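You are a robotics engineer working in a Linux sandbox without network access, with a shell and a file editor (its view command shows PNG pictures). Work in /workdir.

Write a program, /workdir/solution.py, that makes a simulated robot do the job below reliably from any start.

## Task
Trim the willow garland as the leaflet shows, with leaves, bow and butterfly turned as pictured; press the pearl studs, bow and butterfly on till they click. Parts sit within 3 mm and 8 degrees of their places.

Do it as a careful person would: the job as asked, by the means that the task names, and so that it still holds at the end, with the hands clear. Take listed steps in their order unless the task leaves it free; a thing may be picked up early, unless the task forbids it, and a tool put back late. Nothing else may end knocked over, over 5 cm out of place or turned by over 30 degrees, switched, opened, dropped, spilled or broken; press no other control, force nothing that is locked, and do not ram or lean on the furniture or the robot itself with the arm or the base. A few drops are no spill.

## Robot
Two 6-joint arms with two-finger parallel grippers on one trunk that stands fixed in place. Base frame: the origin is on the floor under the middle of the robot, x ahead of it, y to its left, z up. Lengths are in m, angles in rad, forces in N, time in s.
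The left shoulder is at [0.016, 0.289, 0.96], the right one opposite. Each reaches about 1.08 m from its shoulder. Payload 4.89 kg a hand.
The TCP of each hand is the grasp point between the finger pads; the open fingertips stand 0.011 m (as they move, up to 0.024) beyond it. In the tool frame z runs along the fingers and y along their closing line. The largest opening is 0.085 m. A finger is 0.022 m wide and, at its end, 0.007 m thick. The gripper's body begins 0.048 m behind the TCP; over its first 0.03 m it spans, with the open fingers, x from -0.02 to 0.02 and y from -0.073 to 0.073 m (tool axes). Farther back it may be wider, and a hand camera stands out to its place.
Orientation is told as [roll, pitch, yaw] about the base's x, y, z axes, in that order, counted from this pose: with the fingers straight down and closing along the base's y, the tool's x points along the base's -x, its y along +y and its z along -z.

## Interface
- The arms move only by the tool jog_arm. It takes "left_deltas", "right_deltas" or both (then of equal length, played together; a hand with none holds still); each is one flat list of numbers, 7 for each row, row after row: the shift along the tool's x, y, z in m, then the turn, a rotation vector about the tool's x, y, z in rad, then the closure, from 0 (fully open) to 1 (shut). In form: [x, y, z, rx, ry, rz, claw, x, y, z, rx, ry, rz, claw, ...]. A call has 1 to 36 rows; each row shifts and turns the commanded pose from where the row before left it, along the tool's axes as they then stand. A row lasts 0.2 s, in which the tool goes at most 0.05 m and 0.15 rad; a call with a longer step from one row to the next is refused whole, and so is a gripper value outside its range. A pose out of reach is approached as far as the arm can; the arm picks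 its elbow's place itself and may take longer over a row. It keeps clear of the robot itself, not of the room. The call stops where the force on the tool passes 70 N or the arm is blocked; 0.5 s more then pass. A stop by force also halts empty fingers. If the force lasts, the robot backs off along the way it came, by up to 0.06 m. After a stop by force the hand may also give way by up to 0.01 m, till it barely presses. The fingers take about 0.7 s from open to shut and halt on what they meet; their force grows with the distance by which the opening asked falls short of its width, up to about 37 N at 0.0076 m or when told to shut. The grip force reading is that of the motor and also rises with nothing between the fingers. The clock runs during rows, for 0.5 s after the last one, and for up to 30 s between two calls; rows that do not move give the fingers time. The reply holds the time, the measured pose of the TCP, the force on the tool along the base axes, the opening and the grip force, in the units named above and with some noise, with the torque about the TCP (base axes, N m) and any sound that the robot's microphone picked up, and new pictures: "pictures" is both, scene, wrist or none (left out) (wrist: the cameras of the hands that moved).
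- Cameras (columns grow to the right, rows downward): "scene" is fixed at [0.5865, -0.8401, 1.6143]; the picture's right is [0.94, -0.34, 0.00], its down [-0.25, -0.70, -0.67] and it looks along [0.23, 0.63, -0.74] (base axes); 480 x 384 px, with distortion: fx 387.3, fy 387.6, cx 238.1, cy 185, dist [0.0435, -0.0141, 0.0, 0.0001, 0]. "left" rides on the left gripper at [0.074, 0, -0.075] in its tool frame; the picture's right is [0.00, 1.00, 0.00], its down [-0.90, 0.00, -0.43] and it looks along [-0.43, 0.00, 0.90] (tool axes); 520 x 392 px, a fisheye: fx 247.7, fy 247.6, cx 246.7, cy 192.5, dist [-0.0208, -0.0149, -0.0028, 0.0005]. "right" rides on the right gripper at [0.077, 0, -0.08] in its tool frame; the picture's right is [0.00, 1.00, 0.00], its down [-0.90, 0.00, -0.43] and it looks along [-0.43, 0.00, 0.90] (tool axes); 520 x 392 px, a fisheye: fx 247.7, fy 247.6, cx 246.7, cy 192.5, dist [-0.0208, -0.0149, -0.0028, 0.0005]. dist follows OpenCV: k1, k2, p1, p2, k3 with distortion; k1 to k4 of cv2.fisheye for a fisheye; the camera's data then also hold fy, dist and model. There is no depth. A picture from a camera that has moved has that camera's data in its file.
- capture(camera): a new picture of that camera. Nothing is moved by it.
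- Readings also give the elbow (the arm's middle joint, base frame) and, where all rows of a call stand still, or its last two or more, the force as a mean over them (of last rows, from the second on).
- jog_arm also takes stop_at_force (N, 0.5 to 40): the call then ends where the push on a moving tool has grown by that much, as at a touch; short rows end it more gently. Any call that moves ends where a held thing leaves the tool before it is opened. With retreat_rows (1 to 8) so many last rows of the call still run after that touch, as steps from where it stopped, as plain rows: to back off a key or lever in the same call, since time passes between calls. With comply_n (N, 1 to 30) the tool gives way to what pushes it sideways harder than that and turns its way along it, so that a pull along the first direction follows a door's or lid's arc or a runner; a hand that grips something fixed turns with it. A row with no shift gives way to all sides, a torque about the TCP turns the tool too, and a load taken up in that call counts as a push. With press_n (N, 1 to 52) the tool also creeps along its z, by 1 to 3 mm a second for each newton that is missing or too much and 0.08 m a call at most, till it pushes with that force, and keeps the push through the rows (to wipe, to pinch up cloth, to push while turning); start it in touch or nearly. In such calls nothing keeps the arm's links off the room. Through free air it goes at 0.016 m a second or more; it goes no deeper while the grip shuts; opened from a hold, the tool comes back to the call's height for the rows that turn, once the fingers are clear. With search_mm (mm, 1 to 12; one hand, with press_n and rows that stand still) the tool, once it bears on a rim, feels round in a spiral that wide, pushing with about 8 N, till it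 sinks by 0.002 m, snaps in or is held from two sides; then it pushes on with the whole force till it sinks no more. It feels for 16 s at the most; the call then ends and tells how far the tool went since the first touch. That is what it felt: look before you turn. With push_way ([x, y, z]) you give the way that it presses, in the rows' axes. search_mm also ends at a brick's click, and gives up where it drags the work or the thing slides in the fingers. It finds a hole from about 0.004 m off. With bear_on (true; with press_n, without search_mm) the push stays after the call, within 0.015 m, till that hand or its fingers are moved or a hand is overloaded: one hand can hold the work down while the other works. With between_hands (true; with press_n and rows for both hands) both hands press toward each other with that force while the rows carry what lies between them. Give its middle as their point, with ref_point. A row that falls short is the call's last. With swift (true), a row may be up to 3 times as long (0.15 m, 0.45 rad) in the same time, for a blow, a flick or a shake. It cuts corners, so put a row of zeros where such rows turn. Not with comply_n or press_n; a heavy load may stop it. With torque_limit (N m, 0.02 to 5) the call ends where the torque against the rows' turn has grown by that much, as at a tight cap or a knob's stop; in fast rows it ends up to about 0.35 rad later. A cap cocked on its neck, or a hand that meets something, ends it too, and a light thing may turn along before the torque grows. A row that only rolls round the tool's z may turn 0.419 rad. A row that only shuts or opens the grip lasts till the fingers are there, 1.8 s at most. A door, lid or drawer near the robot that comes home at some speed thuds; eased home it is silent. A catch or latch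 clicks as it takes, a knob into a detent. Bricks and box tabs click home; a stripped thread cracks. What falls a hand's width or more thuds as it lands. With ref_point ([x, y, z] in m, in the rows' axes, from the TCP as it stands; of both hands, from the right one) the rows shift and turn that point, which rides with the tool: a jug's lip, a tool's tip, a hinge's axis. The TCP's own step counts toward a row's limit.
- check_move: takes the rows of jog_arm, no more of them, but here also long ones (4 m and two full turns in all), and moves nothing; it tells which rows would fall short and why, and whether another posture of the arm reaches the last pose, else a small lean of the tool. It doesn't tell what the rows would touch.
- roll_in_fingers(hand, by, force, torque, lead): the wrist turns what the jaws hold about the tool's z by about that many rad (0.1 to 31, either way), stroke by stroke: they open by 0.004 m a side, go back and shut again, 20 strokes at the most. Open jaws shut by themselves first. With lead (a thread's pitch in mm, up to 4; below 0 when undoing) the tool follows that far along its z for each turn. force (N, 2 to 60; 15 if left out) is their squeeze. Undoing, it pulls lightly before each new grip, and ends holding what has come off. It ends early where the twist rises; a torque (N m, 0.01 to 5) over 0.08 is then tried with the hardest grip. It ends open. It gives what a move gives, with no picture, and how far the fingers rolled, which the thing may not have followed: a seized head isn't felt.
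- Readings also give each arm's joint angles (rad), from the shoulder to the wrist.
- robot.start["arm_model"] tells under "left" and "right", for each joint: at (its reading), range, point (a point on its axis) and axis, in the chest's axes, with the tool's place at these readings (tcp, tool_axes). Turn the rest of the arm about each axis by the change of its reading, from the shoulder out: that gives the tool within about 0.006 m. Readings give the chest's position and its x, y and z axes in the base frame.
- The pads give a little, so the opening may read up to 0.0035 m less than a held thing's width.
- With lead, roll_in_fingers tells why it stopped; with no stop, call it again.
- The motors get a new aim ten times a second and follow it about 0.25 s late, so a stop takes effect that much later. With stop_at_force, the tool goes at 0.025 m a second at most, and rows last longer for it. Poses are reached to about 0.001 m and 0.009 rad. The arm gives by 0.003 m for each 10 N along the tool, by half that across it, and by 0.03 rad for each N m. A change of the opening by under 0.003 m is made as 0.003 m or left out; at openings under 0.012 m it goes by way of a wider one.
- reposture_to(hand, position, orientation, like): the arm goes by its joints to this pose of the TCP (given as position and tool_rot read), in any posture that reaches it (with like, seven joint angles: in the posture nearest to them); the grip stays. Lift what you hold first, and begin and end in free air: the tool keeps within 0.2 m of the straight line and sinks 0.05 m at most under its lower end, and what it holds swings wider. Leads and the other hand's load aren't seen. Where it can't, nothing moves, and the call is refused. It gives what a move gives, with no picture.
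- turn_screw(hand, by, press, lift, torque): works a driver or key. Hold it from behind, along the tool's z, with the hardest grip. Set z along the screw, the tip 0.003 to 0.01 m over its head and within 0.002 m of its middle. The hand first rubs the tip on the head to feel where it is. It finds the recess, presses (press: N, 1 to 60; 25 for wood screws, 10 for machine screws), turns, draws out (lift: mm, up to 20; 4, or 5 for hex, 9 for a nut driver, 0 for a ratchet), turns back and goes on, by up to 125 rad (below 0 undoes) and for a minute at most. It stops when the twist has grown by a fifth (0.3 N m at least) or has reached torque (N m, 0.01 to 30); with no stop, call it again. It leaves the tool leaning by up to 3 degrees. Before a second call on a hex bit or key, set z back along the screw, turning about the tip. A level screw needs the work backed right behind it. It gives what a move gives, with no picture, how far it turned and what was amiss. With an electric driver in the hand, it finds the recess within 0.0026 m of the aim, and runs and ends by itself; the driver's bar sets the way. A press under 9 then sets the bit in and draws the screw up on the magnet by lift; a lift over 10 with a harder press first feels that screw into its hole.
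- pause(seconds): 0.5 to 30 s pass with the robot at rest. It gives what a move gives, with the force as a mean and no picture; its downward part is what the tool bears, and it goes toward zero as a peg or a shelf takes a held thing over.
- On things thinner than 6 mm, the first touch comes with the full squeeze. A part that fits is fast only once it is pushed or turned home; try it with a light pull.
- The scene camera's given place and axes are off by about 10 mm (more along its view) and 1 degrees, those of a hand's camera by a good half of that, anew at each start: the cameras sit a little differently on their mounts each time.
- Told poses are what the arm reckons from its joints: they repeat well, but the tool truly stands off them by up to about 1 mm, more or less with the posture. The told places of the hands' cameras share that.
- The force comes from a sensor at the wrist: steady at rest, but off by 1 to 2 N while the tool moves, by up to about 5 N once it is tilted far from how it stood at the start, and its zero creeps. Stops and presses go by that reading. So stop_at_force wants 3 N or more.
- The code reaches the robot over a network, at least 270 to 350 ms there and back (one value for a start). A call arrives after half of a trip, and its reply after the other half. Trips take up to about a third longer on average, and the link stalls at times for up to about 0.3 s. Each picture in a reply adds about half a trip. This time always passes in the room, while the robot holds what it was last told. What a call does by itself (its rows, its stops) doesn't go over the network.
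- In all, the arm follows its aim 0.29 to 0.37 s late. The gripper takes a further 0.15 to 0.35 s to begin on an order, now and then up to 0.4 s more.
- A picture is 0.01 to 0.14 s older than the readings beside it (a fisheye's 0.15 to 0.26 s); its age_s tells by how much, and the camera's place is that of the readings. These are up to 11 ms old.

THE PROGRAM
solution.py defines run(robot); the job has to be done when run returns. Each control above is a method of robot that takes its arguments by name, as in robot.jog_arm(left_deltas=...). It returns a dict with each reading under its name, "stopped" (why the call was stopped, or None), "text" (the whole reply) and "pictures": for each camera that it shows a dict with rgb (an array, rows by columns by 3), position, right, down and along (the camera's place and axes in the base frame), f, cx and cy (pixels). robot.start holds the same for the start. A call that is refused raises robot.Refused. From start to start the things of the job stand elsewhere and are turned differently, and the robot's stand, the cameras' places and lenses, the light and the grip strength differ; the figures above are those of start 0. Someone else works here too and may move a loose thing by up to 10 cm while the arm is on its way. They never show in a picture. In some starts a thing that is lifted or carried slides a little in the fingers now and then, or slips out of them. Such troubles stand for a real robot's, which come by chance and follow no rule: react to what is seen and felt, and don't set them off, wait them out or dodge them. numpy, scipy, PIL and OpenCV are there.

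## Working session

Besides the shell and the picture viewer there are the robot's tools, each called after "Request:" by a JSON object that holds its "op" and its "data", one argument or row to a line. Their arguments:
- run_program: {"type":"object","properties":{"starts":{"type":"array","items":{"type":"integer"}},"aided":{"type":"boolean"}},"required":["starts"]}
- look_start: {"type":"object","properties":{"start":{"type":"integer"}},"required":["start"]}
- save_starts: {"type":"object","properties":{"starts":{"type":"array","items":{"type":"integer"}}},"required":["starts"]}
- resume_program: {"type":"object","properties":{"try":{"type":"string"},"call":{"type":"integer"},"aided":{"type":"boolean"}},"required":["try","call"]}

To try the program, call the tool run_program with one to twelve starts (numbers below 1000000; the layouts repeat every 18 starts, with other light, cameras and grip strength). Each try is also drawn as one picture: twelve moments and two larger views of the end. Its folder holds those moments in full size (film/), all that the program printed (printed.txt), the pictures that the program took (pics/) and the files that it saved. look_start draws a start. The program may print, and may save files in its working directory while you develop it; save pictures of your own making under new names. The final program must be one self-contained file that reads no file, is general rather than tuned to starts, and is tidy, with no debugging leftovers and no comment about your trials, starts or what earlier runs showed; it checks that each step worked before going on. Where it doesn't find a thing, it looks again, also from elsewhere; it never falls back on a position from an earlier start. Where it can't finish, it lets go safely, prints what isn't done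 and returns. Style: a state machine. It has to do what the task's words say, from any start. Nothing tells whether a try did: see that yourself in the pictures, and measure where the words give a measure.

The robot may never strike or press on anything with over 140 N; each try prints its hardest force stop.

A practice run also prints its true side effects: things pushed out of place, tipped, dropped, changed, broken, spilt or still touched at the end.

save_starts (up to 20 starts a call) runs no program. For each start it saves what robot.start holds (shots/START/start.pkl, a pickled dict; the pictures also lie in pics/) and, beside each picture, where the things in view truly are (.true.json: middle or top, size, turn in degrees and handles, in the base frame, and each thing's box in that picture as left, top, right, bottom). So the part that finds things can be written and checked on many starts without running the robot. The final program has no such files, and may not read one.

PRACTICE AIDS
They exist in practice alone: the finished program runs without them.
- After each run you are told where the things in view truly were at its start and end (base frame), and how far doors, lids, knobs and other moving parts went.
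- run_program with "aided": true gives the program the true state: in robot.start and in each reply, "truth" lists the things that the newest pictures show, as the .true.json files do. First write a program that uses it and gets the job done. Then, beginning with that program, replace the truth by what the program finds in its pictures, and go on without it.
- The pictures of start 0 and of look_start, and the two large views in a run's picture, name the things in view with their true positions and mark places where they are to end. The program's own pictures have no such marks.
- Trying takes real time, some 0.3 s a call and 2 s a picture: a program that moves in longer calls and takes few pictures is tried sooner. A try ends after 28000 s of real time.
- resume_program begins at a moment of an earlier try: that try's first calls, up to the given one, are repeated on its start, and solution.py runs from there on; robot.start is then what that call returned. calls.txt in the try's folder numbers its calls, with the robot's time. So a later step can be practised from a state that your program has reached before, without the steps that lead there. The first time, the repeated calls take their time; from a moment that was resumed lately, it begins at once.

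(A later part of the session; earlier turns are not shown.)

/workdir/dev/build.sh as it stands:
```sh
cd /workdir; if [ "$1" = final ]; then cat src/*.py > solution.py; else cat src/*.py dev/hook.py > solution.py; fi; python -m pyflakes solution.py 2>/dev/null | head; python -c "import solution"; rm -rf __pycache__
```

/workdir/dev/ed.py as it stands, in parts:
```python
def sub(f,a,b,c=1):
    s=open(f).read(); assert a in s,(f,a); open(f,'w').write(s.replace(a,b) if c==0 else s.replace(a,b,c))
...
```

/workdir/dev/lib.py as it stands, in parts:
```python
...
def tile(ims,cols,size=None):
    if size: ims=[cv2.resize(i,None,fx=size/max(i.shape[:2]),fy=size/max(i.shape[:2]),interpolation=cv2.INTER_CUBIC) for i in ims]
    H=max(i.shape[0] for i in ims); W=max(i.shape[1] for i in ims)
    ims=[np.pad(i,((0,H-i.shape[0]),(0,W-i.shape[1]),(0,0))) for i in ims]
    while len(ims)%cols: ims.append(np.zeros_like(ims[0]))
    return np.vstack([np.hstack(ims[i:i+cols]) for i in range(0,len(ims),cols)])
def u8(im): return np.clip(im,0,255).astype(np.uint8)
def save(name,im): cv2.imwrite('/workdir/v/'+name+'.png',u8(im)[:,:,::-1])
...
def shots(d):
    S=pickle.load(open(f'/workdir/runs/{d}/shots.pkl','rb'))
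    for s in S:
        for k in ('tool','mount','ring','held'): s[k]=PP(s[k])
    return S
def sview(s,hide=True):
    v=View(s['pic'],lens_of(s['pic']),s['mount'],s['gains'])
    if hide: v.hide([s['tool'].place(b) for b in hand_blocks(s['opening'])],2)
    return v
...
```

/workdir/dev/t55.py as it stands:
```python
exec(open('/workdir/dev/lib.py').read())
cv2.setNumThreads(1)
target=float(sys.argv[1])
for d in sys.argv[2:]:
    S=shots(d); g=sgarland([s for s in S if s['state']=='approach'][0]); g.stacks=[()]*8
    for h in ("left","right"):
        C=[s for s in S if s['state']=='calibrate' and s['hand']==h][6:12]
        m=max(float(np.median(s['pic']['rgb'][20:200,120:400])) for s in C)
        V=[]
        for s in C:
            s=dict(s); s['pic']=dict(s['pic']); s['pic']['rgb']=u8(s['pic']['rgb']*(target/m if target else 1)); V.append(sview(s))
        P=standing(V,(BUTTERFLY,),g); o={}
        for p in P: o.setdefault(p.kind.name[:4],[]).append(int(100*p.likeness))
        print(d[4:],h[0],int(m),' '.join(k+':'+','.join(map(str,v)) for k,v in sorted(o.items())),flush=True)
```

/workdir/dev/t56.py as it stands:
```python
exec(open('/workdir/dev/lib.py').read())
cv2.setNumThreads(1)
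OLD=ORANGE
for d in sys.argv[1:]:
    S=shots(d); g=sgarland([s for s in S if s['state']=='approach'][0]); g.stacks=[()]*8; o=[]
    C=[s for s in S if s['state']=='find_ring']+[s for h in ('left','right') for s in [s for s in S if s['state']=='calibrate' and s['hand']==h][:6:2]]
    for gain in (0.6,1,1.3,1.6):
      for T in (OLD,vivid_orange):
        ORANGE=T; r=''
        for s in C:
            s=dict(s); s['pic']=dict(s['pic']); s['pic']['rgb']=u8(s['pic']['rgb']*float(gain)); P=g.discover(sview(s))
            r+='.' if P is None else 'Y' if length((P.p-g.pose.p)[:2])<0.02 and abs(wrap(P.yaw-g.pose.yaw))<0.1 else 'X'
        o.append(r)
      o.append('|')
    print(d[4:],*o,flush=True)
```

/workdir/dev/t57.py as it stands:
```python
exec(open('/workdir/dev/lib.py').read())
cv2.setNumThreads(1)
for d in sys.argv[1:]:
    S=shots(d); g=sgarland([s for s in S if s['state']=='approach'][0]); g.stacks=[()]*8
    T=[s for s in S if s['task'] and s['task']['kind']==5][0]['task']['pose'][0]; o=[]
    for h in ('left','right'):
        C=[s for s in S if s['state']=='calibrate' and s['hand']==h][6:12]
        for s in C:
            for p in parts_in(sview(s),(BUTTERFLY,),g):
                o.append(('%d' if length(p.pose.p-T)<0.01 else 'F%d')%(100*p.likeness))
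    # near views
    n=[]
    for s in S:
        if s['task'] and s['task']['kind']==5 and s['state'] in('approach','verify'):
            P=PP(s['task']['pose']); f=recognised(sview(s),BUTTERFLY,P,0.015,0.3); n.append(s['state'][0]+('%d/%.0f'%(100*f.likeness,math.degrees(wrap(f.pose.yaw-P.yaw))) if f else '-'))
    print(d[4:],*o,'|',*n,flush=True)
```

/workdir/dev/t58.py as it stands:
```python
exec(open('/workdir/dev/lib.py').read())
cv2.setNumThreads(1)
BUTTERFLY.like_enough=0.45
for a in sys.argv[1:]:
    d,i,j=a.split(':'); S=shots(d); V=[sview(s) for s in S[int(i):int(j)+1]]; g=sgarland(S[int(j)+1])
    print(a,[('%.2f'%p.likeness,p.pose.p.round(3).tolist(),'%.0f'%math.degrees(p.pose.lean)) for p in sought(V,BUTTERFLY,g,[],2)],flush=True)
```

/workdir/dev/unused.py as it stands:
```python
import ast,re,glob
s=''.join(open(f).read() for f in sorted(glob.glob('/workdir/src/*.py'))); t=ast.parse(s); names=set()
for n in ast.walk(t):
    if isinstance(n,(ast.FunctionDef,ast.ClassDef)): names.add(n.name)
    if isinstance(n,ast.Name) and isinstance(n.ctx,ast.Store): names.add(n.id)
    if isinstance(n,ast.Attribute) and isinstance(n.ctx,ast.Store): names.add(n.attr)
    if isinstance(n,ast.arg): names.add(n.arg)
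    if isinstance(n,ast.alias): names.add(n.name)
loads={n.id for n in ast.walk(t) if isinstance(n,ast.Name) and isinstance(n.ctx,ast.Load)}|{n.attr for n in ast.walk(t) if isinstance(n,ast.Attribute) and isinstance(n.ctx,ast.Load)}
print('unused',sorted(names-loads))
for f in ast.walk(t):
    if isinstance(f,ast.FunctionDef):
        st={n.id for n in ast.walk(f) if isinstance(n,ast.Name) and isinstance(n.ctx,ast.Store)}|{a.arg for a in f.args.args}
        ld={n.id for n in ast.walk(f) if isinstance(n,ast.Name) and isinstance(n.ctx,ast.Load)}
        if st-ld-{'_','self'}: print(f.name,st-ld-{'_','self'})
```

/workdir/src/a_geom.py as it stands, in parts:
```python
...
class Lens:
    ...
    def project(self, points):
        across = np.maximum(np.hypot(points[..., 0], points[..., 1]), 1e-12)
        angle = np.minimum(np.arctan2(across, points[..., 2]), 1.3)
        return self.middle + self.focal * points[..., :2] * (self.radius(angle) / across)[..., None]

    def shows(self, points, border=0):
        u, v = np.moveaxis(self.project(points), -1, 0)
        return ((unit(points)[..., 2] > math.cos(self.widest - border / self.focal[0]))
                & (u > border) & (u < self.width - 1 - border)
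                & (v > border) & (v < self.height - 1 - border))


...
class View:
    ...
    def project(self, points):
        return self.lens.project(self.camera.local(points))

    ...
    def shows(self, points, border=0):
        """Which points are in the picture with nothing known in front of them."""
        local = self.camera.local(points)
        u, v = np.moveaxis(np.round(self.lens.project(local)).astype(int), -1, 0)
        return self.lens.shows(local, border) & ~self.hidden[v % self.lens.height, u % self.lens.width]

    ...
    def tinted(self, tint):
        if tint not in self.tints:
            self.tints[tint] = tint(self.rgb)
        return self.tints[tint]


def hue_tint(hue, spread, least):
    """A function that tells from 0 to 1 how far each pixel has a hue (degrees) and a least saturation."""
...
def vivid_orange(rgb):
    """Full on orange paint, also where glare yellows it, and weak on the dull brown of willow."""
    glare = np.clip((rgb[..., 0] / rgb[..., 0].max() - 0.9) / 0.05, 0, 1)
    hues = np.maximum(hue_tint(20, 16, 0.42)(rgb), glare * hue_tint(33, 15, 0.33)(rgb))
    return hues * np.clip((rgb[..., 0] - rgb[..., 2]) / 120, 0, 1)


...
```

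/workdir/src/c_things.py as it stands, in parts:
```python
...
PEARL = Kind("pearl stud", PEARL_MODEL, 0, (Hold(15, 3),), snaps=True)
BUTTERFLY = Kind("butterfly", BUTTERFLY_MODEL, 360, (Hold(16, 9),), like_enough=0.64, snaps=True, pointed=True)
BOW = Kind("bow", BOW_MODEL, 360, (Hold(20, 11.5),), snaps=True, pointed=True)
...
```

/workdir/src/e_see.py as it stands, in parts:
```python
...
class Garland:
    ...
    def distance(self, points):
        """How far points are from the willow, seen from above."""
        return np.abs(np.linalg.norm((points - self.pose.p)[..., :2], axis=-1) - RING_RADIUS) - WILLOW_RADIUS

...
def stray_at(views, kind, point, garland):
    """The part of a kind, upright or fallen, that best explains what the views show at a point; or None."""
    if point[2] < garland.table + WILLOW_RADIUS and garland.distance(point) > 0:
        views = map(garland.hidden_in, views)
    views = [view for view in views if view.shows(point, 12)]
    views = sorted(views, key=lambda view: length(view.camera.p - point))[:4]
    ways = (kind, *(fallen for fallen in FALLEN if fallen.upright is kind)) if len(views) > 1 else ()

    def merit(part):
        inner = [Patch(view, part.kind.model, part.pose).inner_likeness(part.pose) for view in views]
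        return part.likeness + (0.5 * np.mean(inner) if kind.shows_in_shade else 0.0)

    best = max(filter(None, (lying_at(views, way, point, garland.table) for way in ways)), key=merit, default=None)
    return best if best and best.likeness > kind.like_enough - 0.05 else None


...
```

```bash
cd /workdir; cat > dev/t59.py <<'EOF'
exec(open('/workdir/dev/lib.py').read())
S=shots('025_start71'); ims=[]; i2=[]
for k in range(169,175):
    v=sview(S[k]); P=np.array([1.005,-0.448,0.74])
    if v.shows(P,20):
        u,w=v.project(P).astype(int); win=(slice(max(w-40,0),w+40),slice(max(u-40,0),u+40)); c=v.rgb[win]; t=v.tinted(vivid_orange)[win]
        ims.append(u8(c)); i2.append(u8(255*np.dstack([t]*3)))
        hsv=cv2.cvtColor(c,cv2.COLOR_RGB2HSV)[t>0.2]
        if len(hsv): print(k,np.percentile(hsv,[10,50,90],axis=0).T.round(2).tolist())
save('b',tile(ims+i2,len(ims),200))
EOF
python dev/t59.py
```

```text
170 [[34.62, 35.86, 36.91], [0.37, 0.39, 0.42], [237.68, 243.65, 251.6]]
172 [[35.59, 37.16, 39.38], [0.37, 0.4, 0.43], [249.61, 252.6, 253.59]]
173 [[34.75, 36.69, 39.13], [0.37, 0.4, 0.43], [248.62, 252.6, 253.59]]
```

View /workdir/v/b.png

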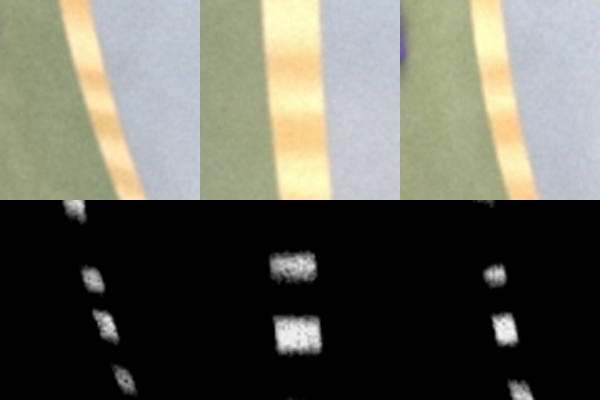

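```bash
cd /workdir; sed -i 's/glare \* hue_tint(33, 15, 0.33)(rgb)/glare * hue_tint(33, 15, 0.42)(rgb)/' src/a_geom.py
python dev/t58.py 017_start71:175:178 025_start71:169:174 > /tmp/a.txt & python dev/t58.py  025_start71:175:188 017_start71:181:184 > /tmp/b.txt; wait; cat /tmp/a.txt /tmp/b.txt
(python dev/t55.py 260 015_start71 015_start78 016_start1004 016_start1009 015_start56 015_start63 016_start1011 016_start1001 | tr '\n' ';') > /tmp/a.txt & (python dev/t57.py 015_start71 026_start71 015_start78 016_start1004 015_start63 016_start1011 016_start1013; python dev/t56.py 015_start71 016_start1004 016_start1009) > /tmp/b.txt; wait; cat /tmp/a.txt; echo; cat /tmp/b.txt
```

```text
017_start71:175:178 [('0.80', [0.832, -0.378, 0.741], '0')]
025_start71:169:174 [('0.48', [0.941, 0.105, 0.772], '24'), ('0.66', [0.839, -0.383, 0.741], '0')]
025_start71:175:188 [('0.66', [0.838, -0.384, 0.741], '0')]
017_start71:181:184 [('0.48', [0.937, -0.024, 0.773], '22'), ('0.77', [0.841, -0.29, 0.741], '0')]
start71 l 193 ;start71 r 233 butt:69;start78 l 233 ;start78 r 189 butt:80;start1004 l 184 ;start1004 r 226 butt:77;start1009 l 223 ;start1009 r 184 butt:71;start56 l 218 ;start56 r 191 butt:78;start63 l 177 ;start63 r 209 butt:83;start1011 l 171 ;start1011 r 211 butt:78;start1001 l 158 ;start1001 r 185 butt:77;
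start71 70 74 66 73 | a88/0 v76/1
start71 69 75 64 73 | a80/0 a96/-0 v87/-2
start78 79 87 86 | a92/0 a95/-1 v87/1
start1004 86 82 83 | a94/-0 a88/0 v77/-1
start63 83 90 90 | a92/-0 v83/1
start1011 70 76 85 80 90 88 | a94/-0 a86/0 v82/0
start1013 76 85 81 | a95/0 a95/-1 v84/-1Traceback (most recent call last):
  File "/workdir/dev/t56.py", line 3, in <module>
    OLD=ORANGE
        ^^^^^^
NameError: name 'ORANGE' is not defined
```

```bash
cd /workdir; cat > dev/x.py <<'EOF'
exec(open('/workdir/dev/ed.py').read())
sub("src/e_see.py","""    return best if best and best.likeness > kind.like_enough - 0.05 else None
""","""    among_seats = best and garland.distance(best.pose.p) < 0.01
    return best if best and best.likeness > max(kind.like_enough - 0.05, 0.6 if among_seats else 0.0) else None
""")
sub("src/c_things.py","like_enough=0.64,","like_enough=0.55,")
sub("src/a_geom.py","hue_tint(33, 15, 0.42)","hue_tint(33, 15, 0.4)")
EOF
python dev/x.py; sed -i 's/^OLD=ORANGE//; s/for T in (OLD,vivid_orange)/for T in (vivid_orange,)/' dev/t56.py
python dev/t58.py 017_start71:175:178 025_start71:169:174 017_start62:170:173 > /tmp/a.txt & python dev/t58.py  025_start71:175:188 017_start71:181:184 019_start68:232:235 > /tmp/b.txt; wait; cat /tmp/a.txt /tmp/b.txt
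(python dev/t55.py 260 015_start71 015_start78 016_start1004 016_start1009 015_start56 015_start63 016_start1011 016_start1001 | tr '\n' ';') > /tmp/a.txt & (python dev/t57.py 015_start71 026_start71 015_start78 016_start1004 ; python dev/t56.py 015_start71 016_start1004 016_start1009 015_start56) > /tmp/b.txt; wait; cat /tmp/a.txt; echo; cat /tmp/b.txt
```

```text
017_start71:175:178 [('0.81', [0.832, -0.378, 0.741], '0')]
025_start71:169:174 [('0.68', [0.839, -0.383, 0.741], '0')]
017_start62:170:173 [('0.95', [0.884, -0.251, 0.74], '0')]
025_start71:175:188 [('0.69', [0.838, -0.384, 0.741], '0')]
017_start71:181:184 [('0.80', [0.841, -0.29, 0.741], '0')]
019_start68:232:235 [('0.93', [0.874, -0.239, 0.74], '0')]
start71 l 193 ;start71 r 233 butt:71;start78 l 233 ;start78 r 189 butt:78;start1004 l 184 ;start1004 r 226 butt:80;start1009 l 223 ;start1009 r 184 butt:73;start56 l 218 butt:56;start56 r 191 butt:81;start63 l 177 ;start63 r 209 butt:83;start1011 l 171 butt:60;start1011 r 211 butt:81;start1001 l 158 ;start1001 r 185 butt:79;
start71 71 76 57 69 76 64 | a89/0 v77/1
start71 F59 70 77 56 68 75 64 | a82/0 a97/-0 v87/-2
start78 F58 79 87 86 | a92/0 a95/-1 v87/1
start1004 F59 87 58 65 83 84 | a95/-0 a88/0 v79/-1
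start71 YYYYYYY | YYYYYYY | YYYYYYY | .YYY.YY |
start1004 YYYYYYY | YYYYYYY | YYYYYYY | ..YYYYY |
start1009 YYYYYYY | YYYYYYY | YYYYYYY | .YYY.YY |
start56 YYYYYYY | YYYYYYY | Y.YYYYY | .YYYYYY |
```

```bash
cd /workdir; grep -H -E "^@@ (OK|FAILED)" runs/0*/trace.txt | sed 's/runs\///; s/_start/ /; s/\/trace.txt:@@//' | awk '{k=$1" "$3; n[k]++} END{for(k in n) print k,n[k]}' | sort; grep -H -E "^@@ FAILED" runs/0{18,19,20,21}*/trace.txt | cut -c6-150; grep -h -E "^@@ OK (bow|butt)" runs/0*/trace.txt | sort | uniq -c;  echo; for d in runs/015_* runs/016_* runs/022_* runs/025_* runs/026_*; do grep -h "slipped out\|shifted off" $d/printed.txt; done | sort | uniq -c
```

```text
011 FAILED 21
011 OK 17
017 FAILED 1
017 OK 28
018 FAILED 5
018 OK 23
019 FAILED 5
019 OK 11
018_start56/trace.txt:@@ FAILED pearl stud (cut short) no pearl stud was found within reach
018_start68/trace.txt:@@ FAILED leaf pair the overturned leaf pair had to be set straight
018_start68/trace.txt:@@ FAILED lace frill (cut short) no lace frill was found within reach
018_start72/trace.txt:@@ FAILED lace frill (cut short) no lace frill was found within reach
018_start72/trace.txt:@@ FAILED butterfly the fingers did not close on the butterfly
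019_start68/trace.txt:@@ FAILED leaf pair the overturned leaf pair had to be set straight
019_start68/trace.txt:@@ FAILED bow (cut short) no bow was found within reach
019_start72/trace.txt:@@ FAILED pearl stud (cut short) no pearl stud was found within reach
019_start76/trace.txt:@@ FAILED lace frill (cut short) the fingers did not close on the overturned lace frill
019_start76/trace.txt:@@ FAILED pearl stud (cut short) no pearl stud was found within reach
      3 @@ OK bow
      3 @@ OK butterfly

      1 Setback: the butterfly slipped out
      2 Setback: the pearl stud slipped out
      1 Setback: the pink flower slipped out
      1 Setback: the purple flower has shifted off the pads
      2 Setback: the purple flower slipped out
      1 Setback: the yellow flower has shifted off the pads
      1 Setback: the yellow flower slipped out
```

```bash
cd /workdir; python dev/unused.py; awk 'length>118{print FILENAME": "FNR}' src/*.py; sed -n 1,139p src/a_geom.py
```

```text
unused ['_', '__call__', '__init__', '__matmul__', 'numpy']
paint {'colour'}
"""Trims a willow garland as its leaflet shows.

The hand cameras are first calibrated on the ring's pegs. Parts are found by fitting shape models to
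the pictures. Each part is then taken, measured in the fingers, lowered over its peg by touch, pressed
till it clicks if it is a snap part, and checked from above. The class Job at the end is the state machine.
"""
import collections
import copy
import dataclasses
import functools
import itertools
import math
import re
from dataclasses import dataclass

import cv2
import numpy as np
from scipy.optimize import least_squares, linear_sum_assignment
from scipy.spatial.transform import Rotation

MM = 0.001
UP = np.array([0.0, 0.0, 1.0])
FINGERS_DOWN = np.diag([-1.0, 1.0, -1.0])


# ---------------------------------------------------------------- geometry

def turn(vector):
    """The rotation matrix of a rotation vector."""
    return cv2.Rodrigues(np.asarray(vector, float))[0]


def turn_vector(matrix):
    return Rotation.from_matrix(matrix).as_rotvec()


def wrap(angle, period=2 * math.pi):
    return (angle + period / 2) % period - period / 2


def heading(angle):
    return np.array([math.cos(angle), math.sin(angle), 0.0])


def length(vector):
    return float(np.linalg.norm(vector))


def unit(vector):
    return vector / np.linalg.norm(vector, axis=-1, keepdims=True)


@dataclass
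class Pose:
    """A frame: its origin p and its axes, the columns of R."""
    p: np.ndarray
    R: np.ndarray

    @staticmethod
    def flat(p, yaw=0.0):
        return Pose(np.array(p, float), turn(UP * yaw))

    def __matmul__(self, other):
        return Pose(self.p + self.R @ other.p, self.R @ other.R)

    def inverse(self):
        return Pose(-self.R.T @ self.p, self.R.T)

    def place(self, points):
        return np.asarray(points, float) @ self.R.T + self.p

    def local(self, points):
        return (np.asarray(points, float) - self.p) @ self.R

    def shifted(self, shift):
        return Pose(self.p + shift, self.R)

    def at_height(self, z):
        return Pose(np.r_[self.p[:2], z], self.R)

    def moved(self, twist):
        """Shifted by twist[:3] and turned about its own origin by twist[3:]."""
        return Pose(self.p + twist[:3], turn(twist[3:]) @ self.R)

    def twist_to(self, other):
        return np.r_[other.p - self.p, turn_vector(other.R @ self.R.T)]

    @property
    def yaw(self):
        return math.atan2(self.R[1, 0] - self.R[0, 1], self.R[0, 0] + self.R[1, 1])

    @property
    def lean(self):
        return math.acos(min(1.0, max(-1.0, self.R[2, 2])))


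# ---------------------------------------------------------------- cameras

class Lens:
    """Maps between pixels and rays in a camera's own axes."""

    def __init__(self, picture):
        self.focal = np.array([picture["f"], picture.get("fy", picture["f"])], float)
        self.middle = np.array([picture["cx"], picture["cy"]], float)
        self.fisheye = picture.get("model") == "fisheye"
        self.dist = np.r_[picture.get("dist", []), np.zeros(5)]
        self.height, self.width = picture["rgb"].shape[:2]
        self.widest = 1.08 if self.fisheye else 0.9
        grid = np.dstack(np.meshgrid(np.arange(self.width), np.arange(self.height)))
        self.rays = self.ray(grid).astype(np.float32)
        self.usable = self.rays[..., 2] > math.cos(self.widest)

    def radius(self, angle):
        k = self.dist
        if self.fisheye:
            s = angle * angle
            return angle * (1 + s * (k[0] + s * (k[1] + s * (k[2] + s * k[3]))))
        s = np.tan(angle) ** 2
        return np.tan(angle) * (1 + s * (k[0] + s * (k[1] + s * k[4])))

    def ray(self, pixels):
        offset = (pixels - self.middle) / self.focal
        radius = np.maximum(np.linalg.norm(offset, axis=-1, keepdims=True), 1e-9)
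        angles = np.linspace(0.0, 1.3, 1000)
        angle = np.interp(radius, self.radius(angles), angles)
        return np.concatenate([offset * np.sin(angle) / radius, np.cos(angle)], axis=-1)

    def project(self, points):
        across = np.maximum(np.hypot(points[..., 0], points[..., 1]), 1e-12)
        angle = np.minimum(np.arctan2(across, points[..., 2]), 1.3)
        return self.middle + self.focal * points[..., :2] * (self.radius(angle) / across)[..., None]

    def shows(self, points, border=0):
        u, v = np.moveaxis(self.project(points), -1, 0)
        return ((unit(points)[..., 2] > math.cos(self.widest - border / self.focal[0]))
                & (u > border) & (u < self.width - 1 - border)
                & (v > border) & (v < self.height - 1 - border))
```

```bash
cd /workdir; sed -n 1,155p src/b_fit.py; sed -n 246,294p src/b_fit.py
```

```text
# ---------------------------------------------------------------- shape models

class Outline:
    """A flat figure, as a table of signed distances in mm; figures are functions of x and y."""
    HALF, STEP = 60.0, 0.25

    def __init__(self, *figures):
        axis = np.arange(-self.HALF, self.HALF + self.STEP, self.STEP, dtype=np.float32)
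        x, y = np.meshgrid(axis, axis)
        self.table = np.min([figure(x, y) for figure in figures], axis=0).astype(np.float32)
        self.radius = float(np.hypot(x, y)[self.table < self.STEP].max())

    def __call__(self, x, y):
        return cv2.remap(self.table, (x + self.HALF) / self.STEP, (y + self.HALF) / self.STEP,
                         cv2.INTER_LINEAR, borderMode=cv2.BORDER_REPLICATE)


def disc(radius, out=0.0, degrees=0.0):
    cx, cy, _ = out * heading(math.radians(degrees))
    return lambda x, y: np.hypot(x - cx, y - cy) - radius


def rosette(count, radius, out, degrees=0.0):
    return [disc(radius, out, degrees + 360 * k / count) for k in range(count)]


def polygon(corners, degrees=0.0):
    corners = np.array(corners, float) @ turn(UP * math.radians(degrees))[:2, :2].T

    def distance(x, y):
        nearest, inside = np.full(x.shape, np.inf), np.zeros(x.shape, bool)
        for (ax, ay), (bx, by) in zip(corners, np.roll(corners, 1, axis=0)):
            ex, ey, px, py = bx - ax, by - ay, x - ax, y - ay
            along = np.clip((px * ex + py * ey) / (ex * ex + ey * ey), 0, 1)
            nearest = np.minimum(nearest, np.hypot(px - along * ex, py - along * ey))
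            inside ^= ((ay > y) != (by > y)) & ((px * ey - py * ex) * ey < 0)
        return np.where(inside, -nearest, nearest)
    return distance


def wings(*circles):
    """The hull of some circles (x, y, radius) and its mirror image in the x axis."""
    rim = np.array([np.array([x, y]) + radius * heading(k * math.pi / 16)[:2]
                    for x, y, radius in circles for k in range(32)], np.float32)
    hull = cv2.convexHull(rim)[:, 0]
    return [polygon(hull), polygon(hull * [1, -1])]


def mirrored(half):
    """The corners of a figure that is symmetric about the x axis, from those on one side."""
    return list(half) + [(x, -y) for x, y in reversed(half) if y]


@dataclass
class Layer:
    """An upright prism from low to high (mm), with named faces; a number as outline is a circle's radius."""
    outline: object
    low: float
    high: float
    top: str
    side: str = None

    @property
    def radius(self):
        return self.outline.radius if isinstance(self.outline, Outline) else self.outline

    def corners(self):
        """The corners (m) of a convex body that encloses it closely."""
        rim = self.radius * np.array([heading(k * math.pi / 8)[:2] for k in range(16)])
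        if isinstance(self.outline, Outline):
            inside = np.argwhere(self.outline.table < Outline.STEP)[:, ::-1] * Outline.STEP - Outline.HALF
            rim = inside[np.argmax(inside @ rim.T, axis=0)]
        return MM * np.array([[x, y, z] for z in (self.low, self.high) for x, y in rim])

    def gap(self, x, y):
        return self.outline(x, y) if isinstance(self.outline, Outline) else np.hypot(x, y) - self.outline

    def distances(self, eye, run_x, run_y):
        """How far each ray passes outside the whole prism, and outside its top face."""
        def at(z):
            return eye[0] + run_x * (z - eye[2]), eye[1] + run_y * (z - eye[2])

        if isinstance(self.outline, Outline):
            count = 1 + math.ceil((self.high - self.low) / 1.3)
            cuts = [self.outline(*at(z)) for z in np.linspace(self.high, self.low, count).tolist()]
            return np.min(cuts, axis=0), cuts[0]
        closest = eye[2] - (eye[0] * run_x + eye[1] * run_y) / (run_x ** 2 + run_y ** 2 + 1e-9)
        return (np.hypot(*at(np.clip(closest, self.low, self.high))) - self.outline,
                np.hypot(*at(self.high)) - self.outline)


class Model:
    """A thing as a stack of layers, lowest first.

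    colours gives each face's colour, the ground's first. The thing is sought in pictures by a tint,
    in which its faces have the given shades; a face with no shade is left out of the comparison.
    """

    def __init__(self, *layers, tint=true_colour, shades=None, **colours):
        self.layers, self.tint, self.colours, self.given_shades = layers, tint, colours, shades
        self.faces = list(colours)
        shades = colours if shades is None else {"ground": 0, **shades}
        self.shades = np.array([shades.get(face, 0) for face in self.faces], np.float32)
        self.telling = np.array([face in shades for face in self.faces], np.float32)
        self.height = max(layer.high for layer in layers) * MM
        self.radius = max(layer.radius for layer in layers) * MM
        self.hull = MM * np.array([layer.radius * heading(k * math.pi / 8) + z * UP
                                   for layer in layers for z in (layer.low, layer.high) for k in range(16)])

    def upside_down(self):
        """The thing turned on its face; layers with no thickness count as holes right through it."""
        top = self.height / MM
        solids = [dataclasses.replace(layer, low=top - layer.high, high=top - layer.low)
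                  for layer in reversed(self.layers) if layer.high > layer.low]
        holes = [dataclasses.replace(layer, low=top, high=top) for layer in self.layers if layer.high == layer.low]
        return Model(*solids, *holes, tint=self.tint, shades=self.given_shades, **self.colours)

    def footprint(self):
        """Points spread over its underside."""
        x, y = np.mgrid[-45:46:3, -45:46:3].astype(np.float32)
        inside = np.min([layer.gap(x, y) for layer in self.layers], axis=0) < 0
        return MM * np.dstack([x, y, 0 * x])[inside]

    def cover(self, camera, rays, focal):
        """For each face, the share of each pixel that it covers; camera is in the thing's frame."""
        rays = rays @ camera.R.T.astype(np.float32)
        steep = np.copysign(np.maximum(np.abs(rays[..., 2]), 0.02), rays[..., 2])
        run_x, run_y = rays[..., 0] / steep, rays[..., 1] / steep
        eye = (camera.p / MM).tolist()
        pixel = 1.25 * length(eye) / focal
        shares = np.zeros((len(self.faces),) + rays.shape[:2], np.float32)
        shares[0] = 1.0
        for layer in self.layers:
            whole, top = (np.clip(0.5 - d / pixel, 0, 1) for d in layer.distances(eye, run_x, run_y))
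            shares *= 1 - whole
            shares[self.faces.index(layer.top)] += top
            shares[self.faces.index(layer.side or layer.top)] += whole - top
        return shares


# ---------------------------------------------------------------- fitting a model to pictures

def blurred(image, sigma):
    return cv2.GaussianBlur(image, (0, 0), sigma, borderType=cv2.BORDER_REPLICATE)


def correlation(first, second):
    first, second = ((values - values.mean(axis=0)).ravel() for values in (first, second))
    return float(first @ second / (length(first) * length(second) + 1e-6))



def fit(views, model, pose, twists, slack=None, blurs=(2.0, 0.0)):
    """Moves pose along the twists till the model matches the views.

    slack tells for each twist, in multiples of it, how far the start pose may be off.
    Returns the pose and the last patches.
    """
    twists = np.array(twists)
    stiffness = np.diag(1 / np.square(np.full(len(twists), 100.0) if slack is None else np.array(slack, float)))
    gone = np.zeros(len(twists))
    for blur in blurs:
        patches = [Patch(view, model, pose.moved(gone @ twists), blur) for view in views]
        for _ in range(10):
            terms = [patch.equations(pose.moved(gone @ twists), twists) for patch in patches]
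            normal = 0.05 * sum(term[0] for term in terms) + stiffness
            step = np.linalg.solve(normal, 0.05 * sum(term[1] for term in terms) - stiffness @ gone)
            step *= min(1.3, (8 + 8 * blur) / max(np.abs(step).max(), 1e-9))
            gone += step
            if np.abs(step).max() < 0.15 + 0.4 * blur:
                break
    return pose.moved(gone @ twists), patches


def across_sight(view, point):
    """Two twists that shift a point across the camera's line of sight."""
    sight = unit(point - view.camera.p)
    first = unit(np.cross(sight, view.camera.R[:, 1]))
    return [np.r_[SHIFT * way, 0, 0, 0] for way in (first, np.cross(sight, first))]


def seek(view, model, pose, reach):
    """Slides a drawing of the thing up to reach pixels about; returns the best likeness and pose."""
    patch = Patch(view, model, pose)
    drawn, near = patch.sketch(pose)
    if near.sum() < 30:
        return 0.0, pose
    rows, columns = patch.window
    padded = cv2.copyMakeBorder(view.tinted(model.tint), *[reach] * 4, cv2.BORDER_REPLICATE)
    field = padded[rows.start:rows.stop + 2 * reach, columns.start:columns.stop + 2 * reach]
    field, drawn, mask = np.atleast_3d(field), np.atleast_3d(drawn), np.atleast_3d(near).astype(np.float32)
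    drawn = (drawn - drawn[near].mean(axis=0)) * mask
    product, spread = 0.0, 0.001 * mask.sum()
    for channel in range(drawn.shape[2]):
        seen = field[..., channel] - field[..., channel].mean()
        product += cv2.matchTemplate(seen, drawn[..., channel], cv2.TM_CCORR)
        spread += (cv2.matchTemplate(seen * seen, mask, cv2.TM_CCORR)
                   - cv2.matchTemplate(seen, mask, cv2.TM_CCORR) ** 2 / mask.sum())
    _, likeness, _, best = cv2.minMaxLoc(product / (np.sqrt(np.abs(spread)) * length(drawn) + 1e-6))
    return likeness, Pose(view.meet(view.project(pose.p) + best - reach, pose.p[2]), pose.R)
```

```bash
cd /workdir; sh dev/build.sh final; rm -rf dev/src_027; cp -r src dev/src_027; wc -l solution.py; grep -n -E "open\(|pickle|import os|truth|trace" solution.py | head
```

```text
2266 solution.py
1480:    def lies_open(self, pose, kind, stacks):
1489:        if not self.lies_open(pose, kind, stacks):
1550:        return not self.lies_open(part.pose, part.kind, stacks) or min(costs, default=AWKWARD) >= AWKWARD
```

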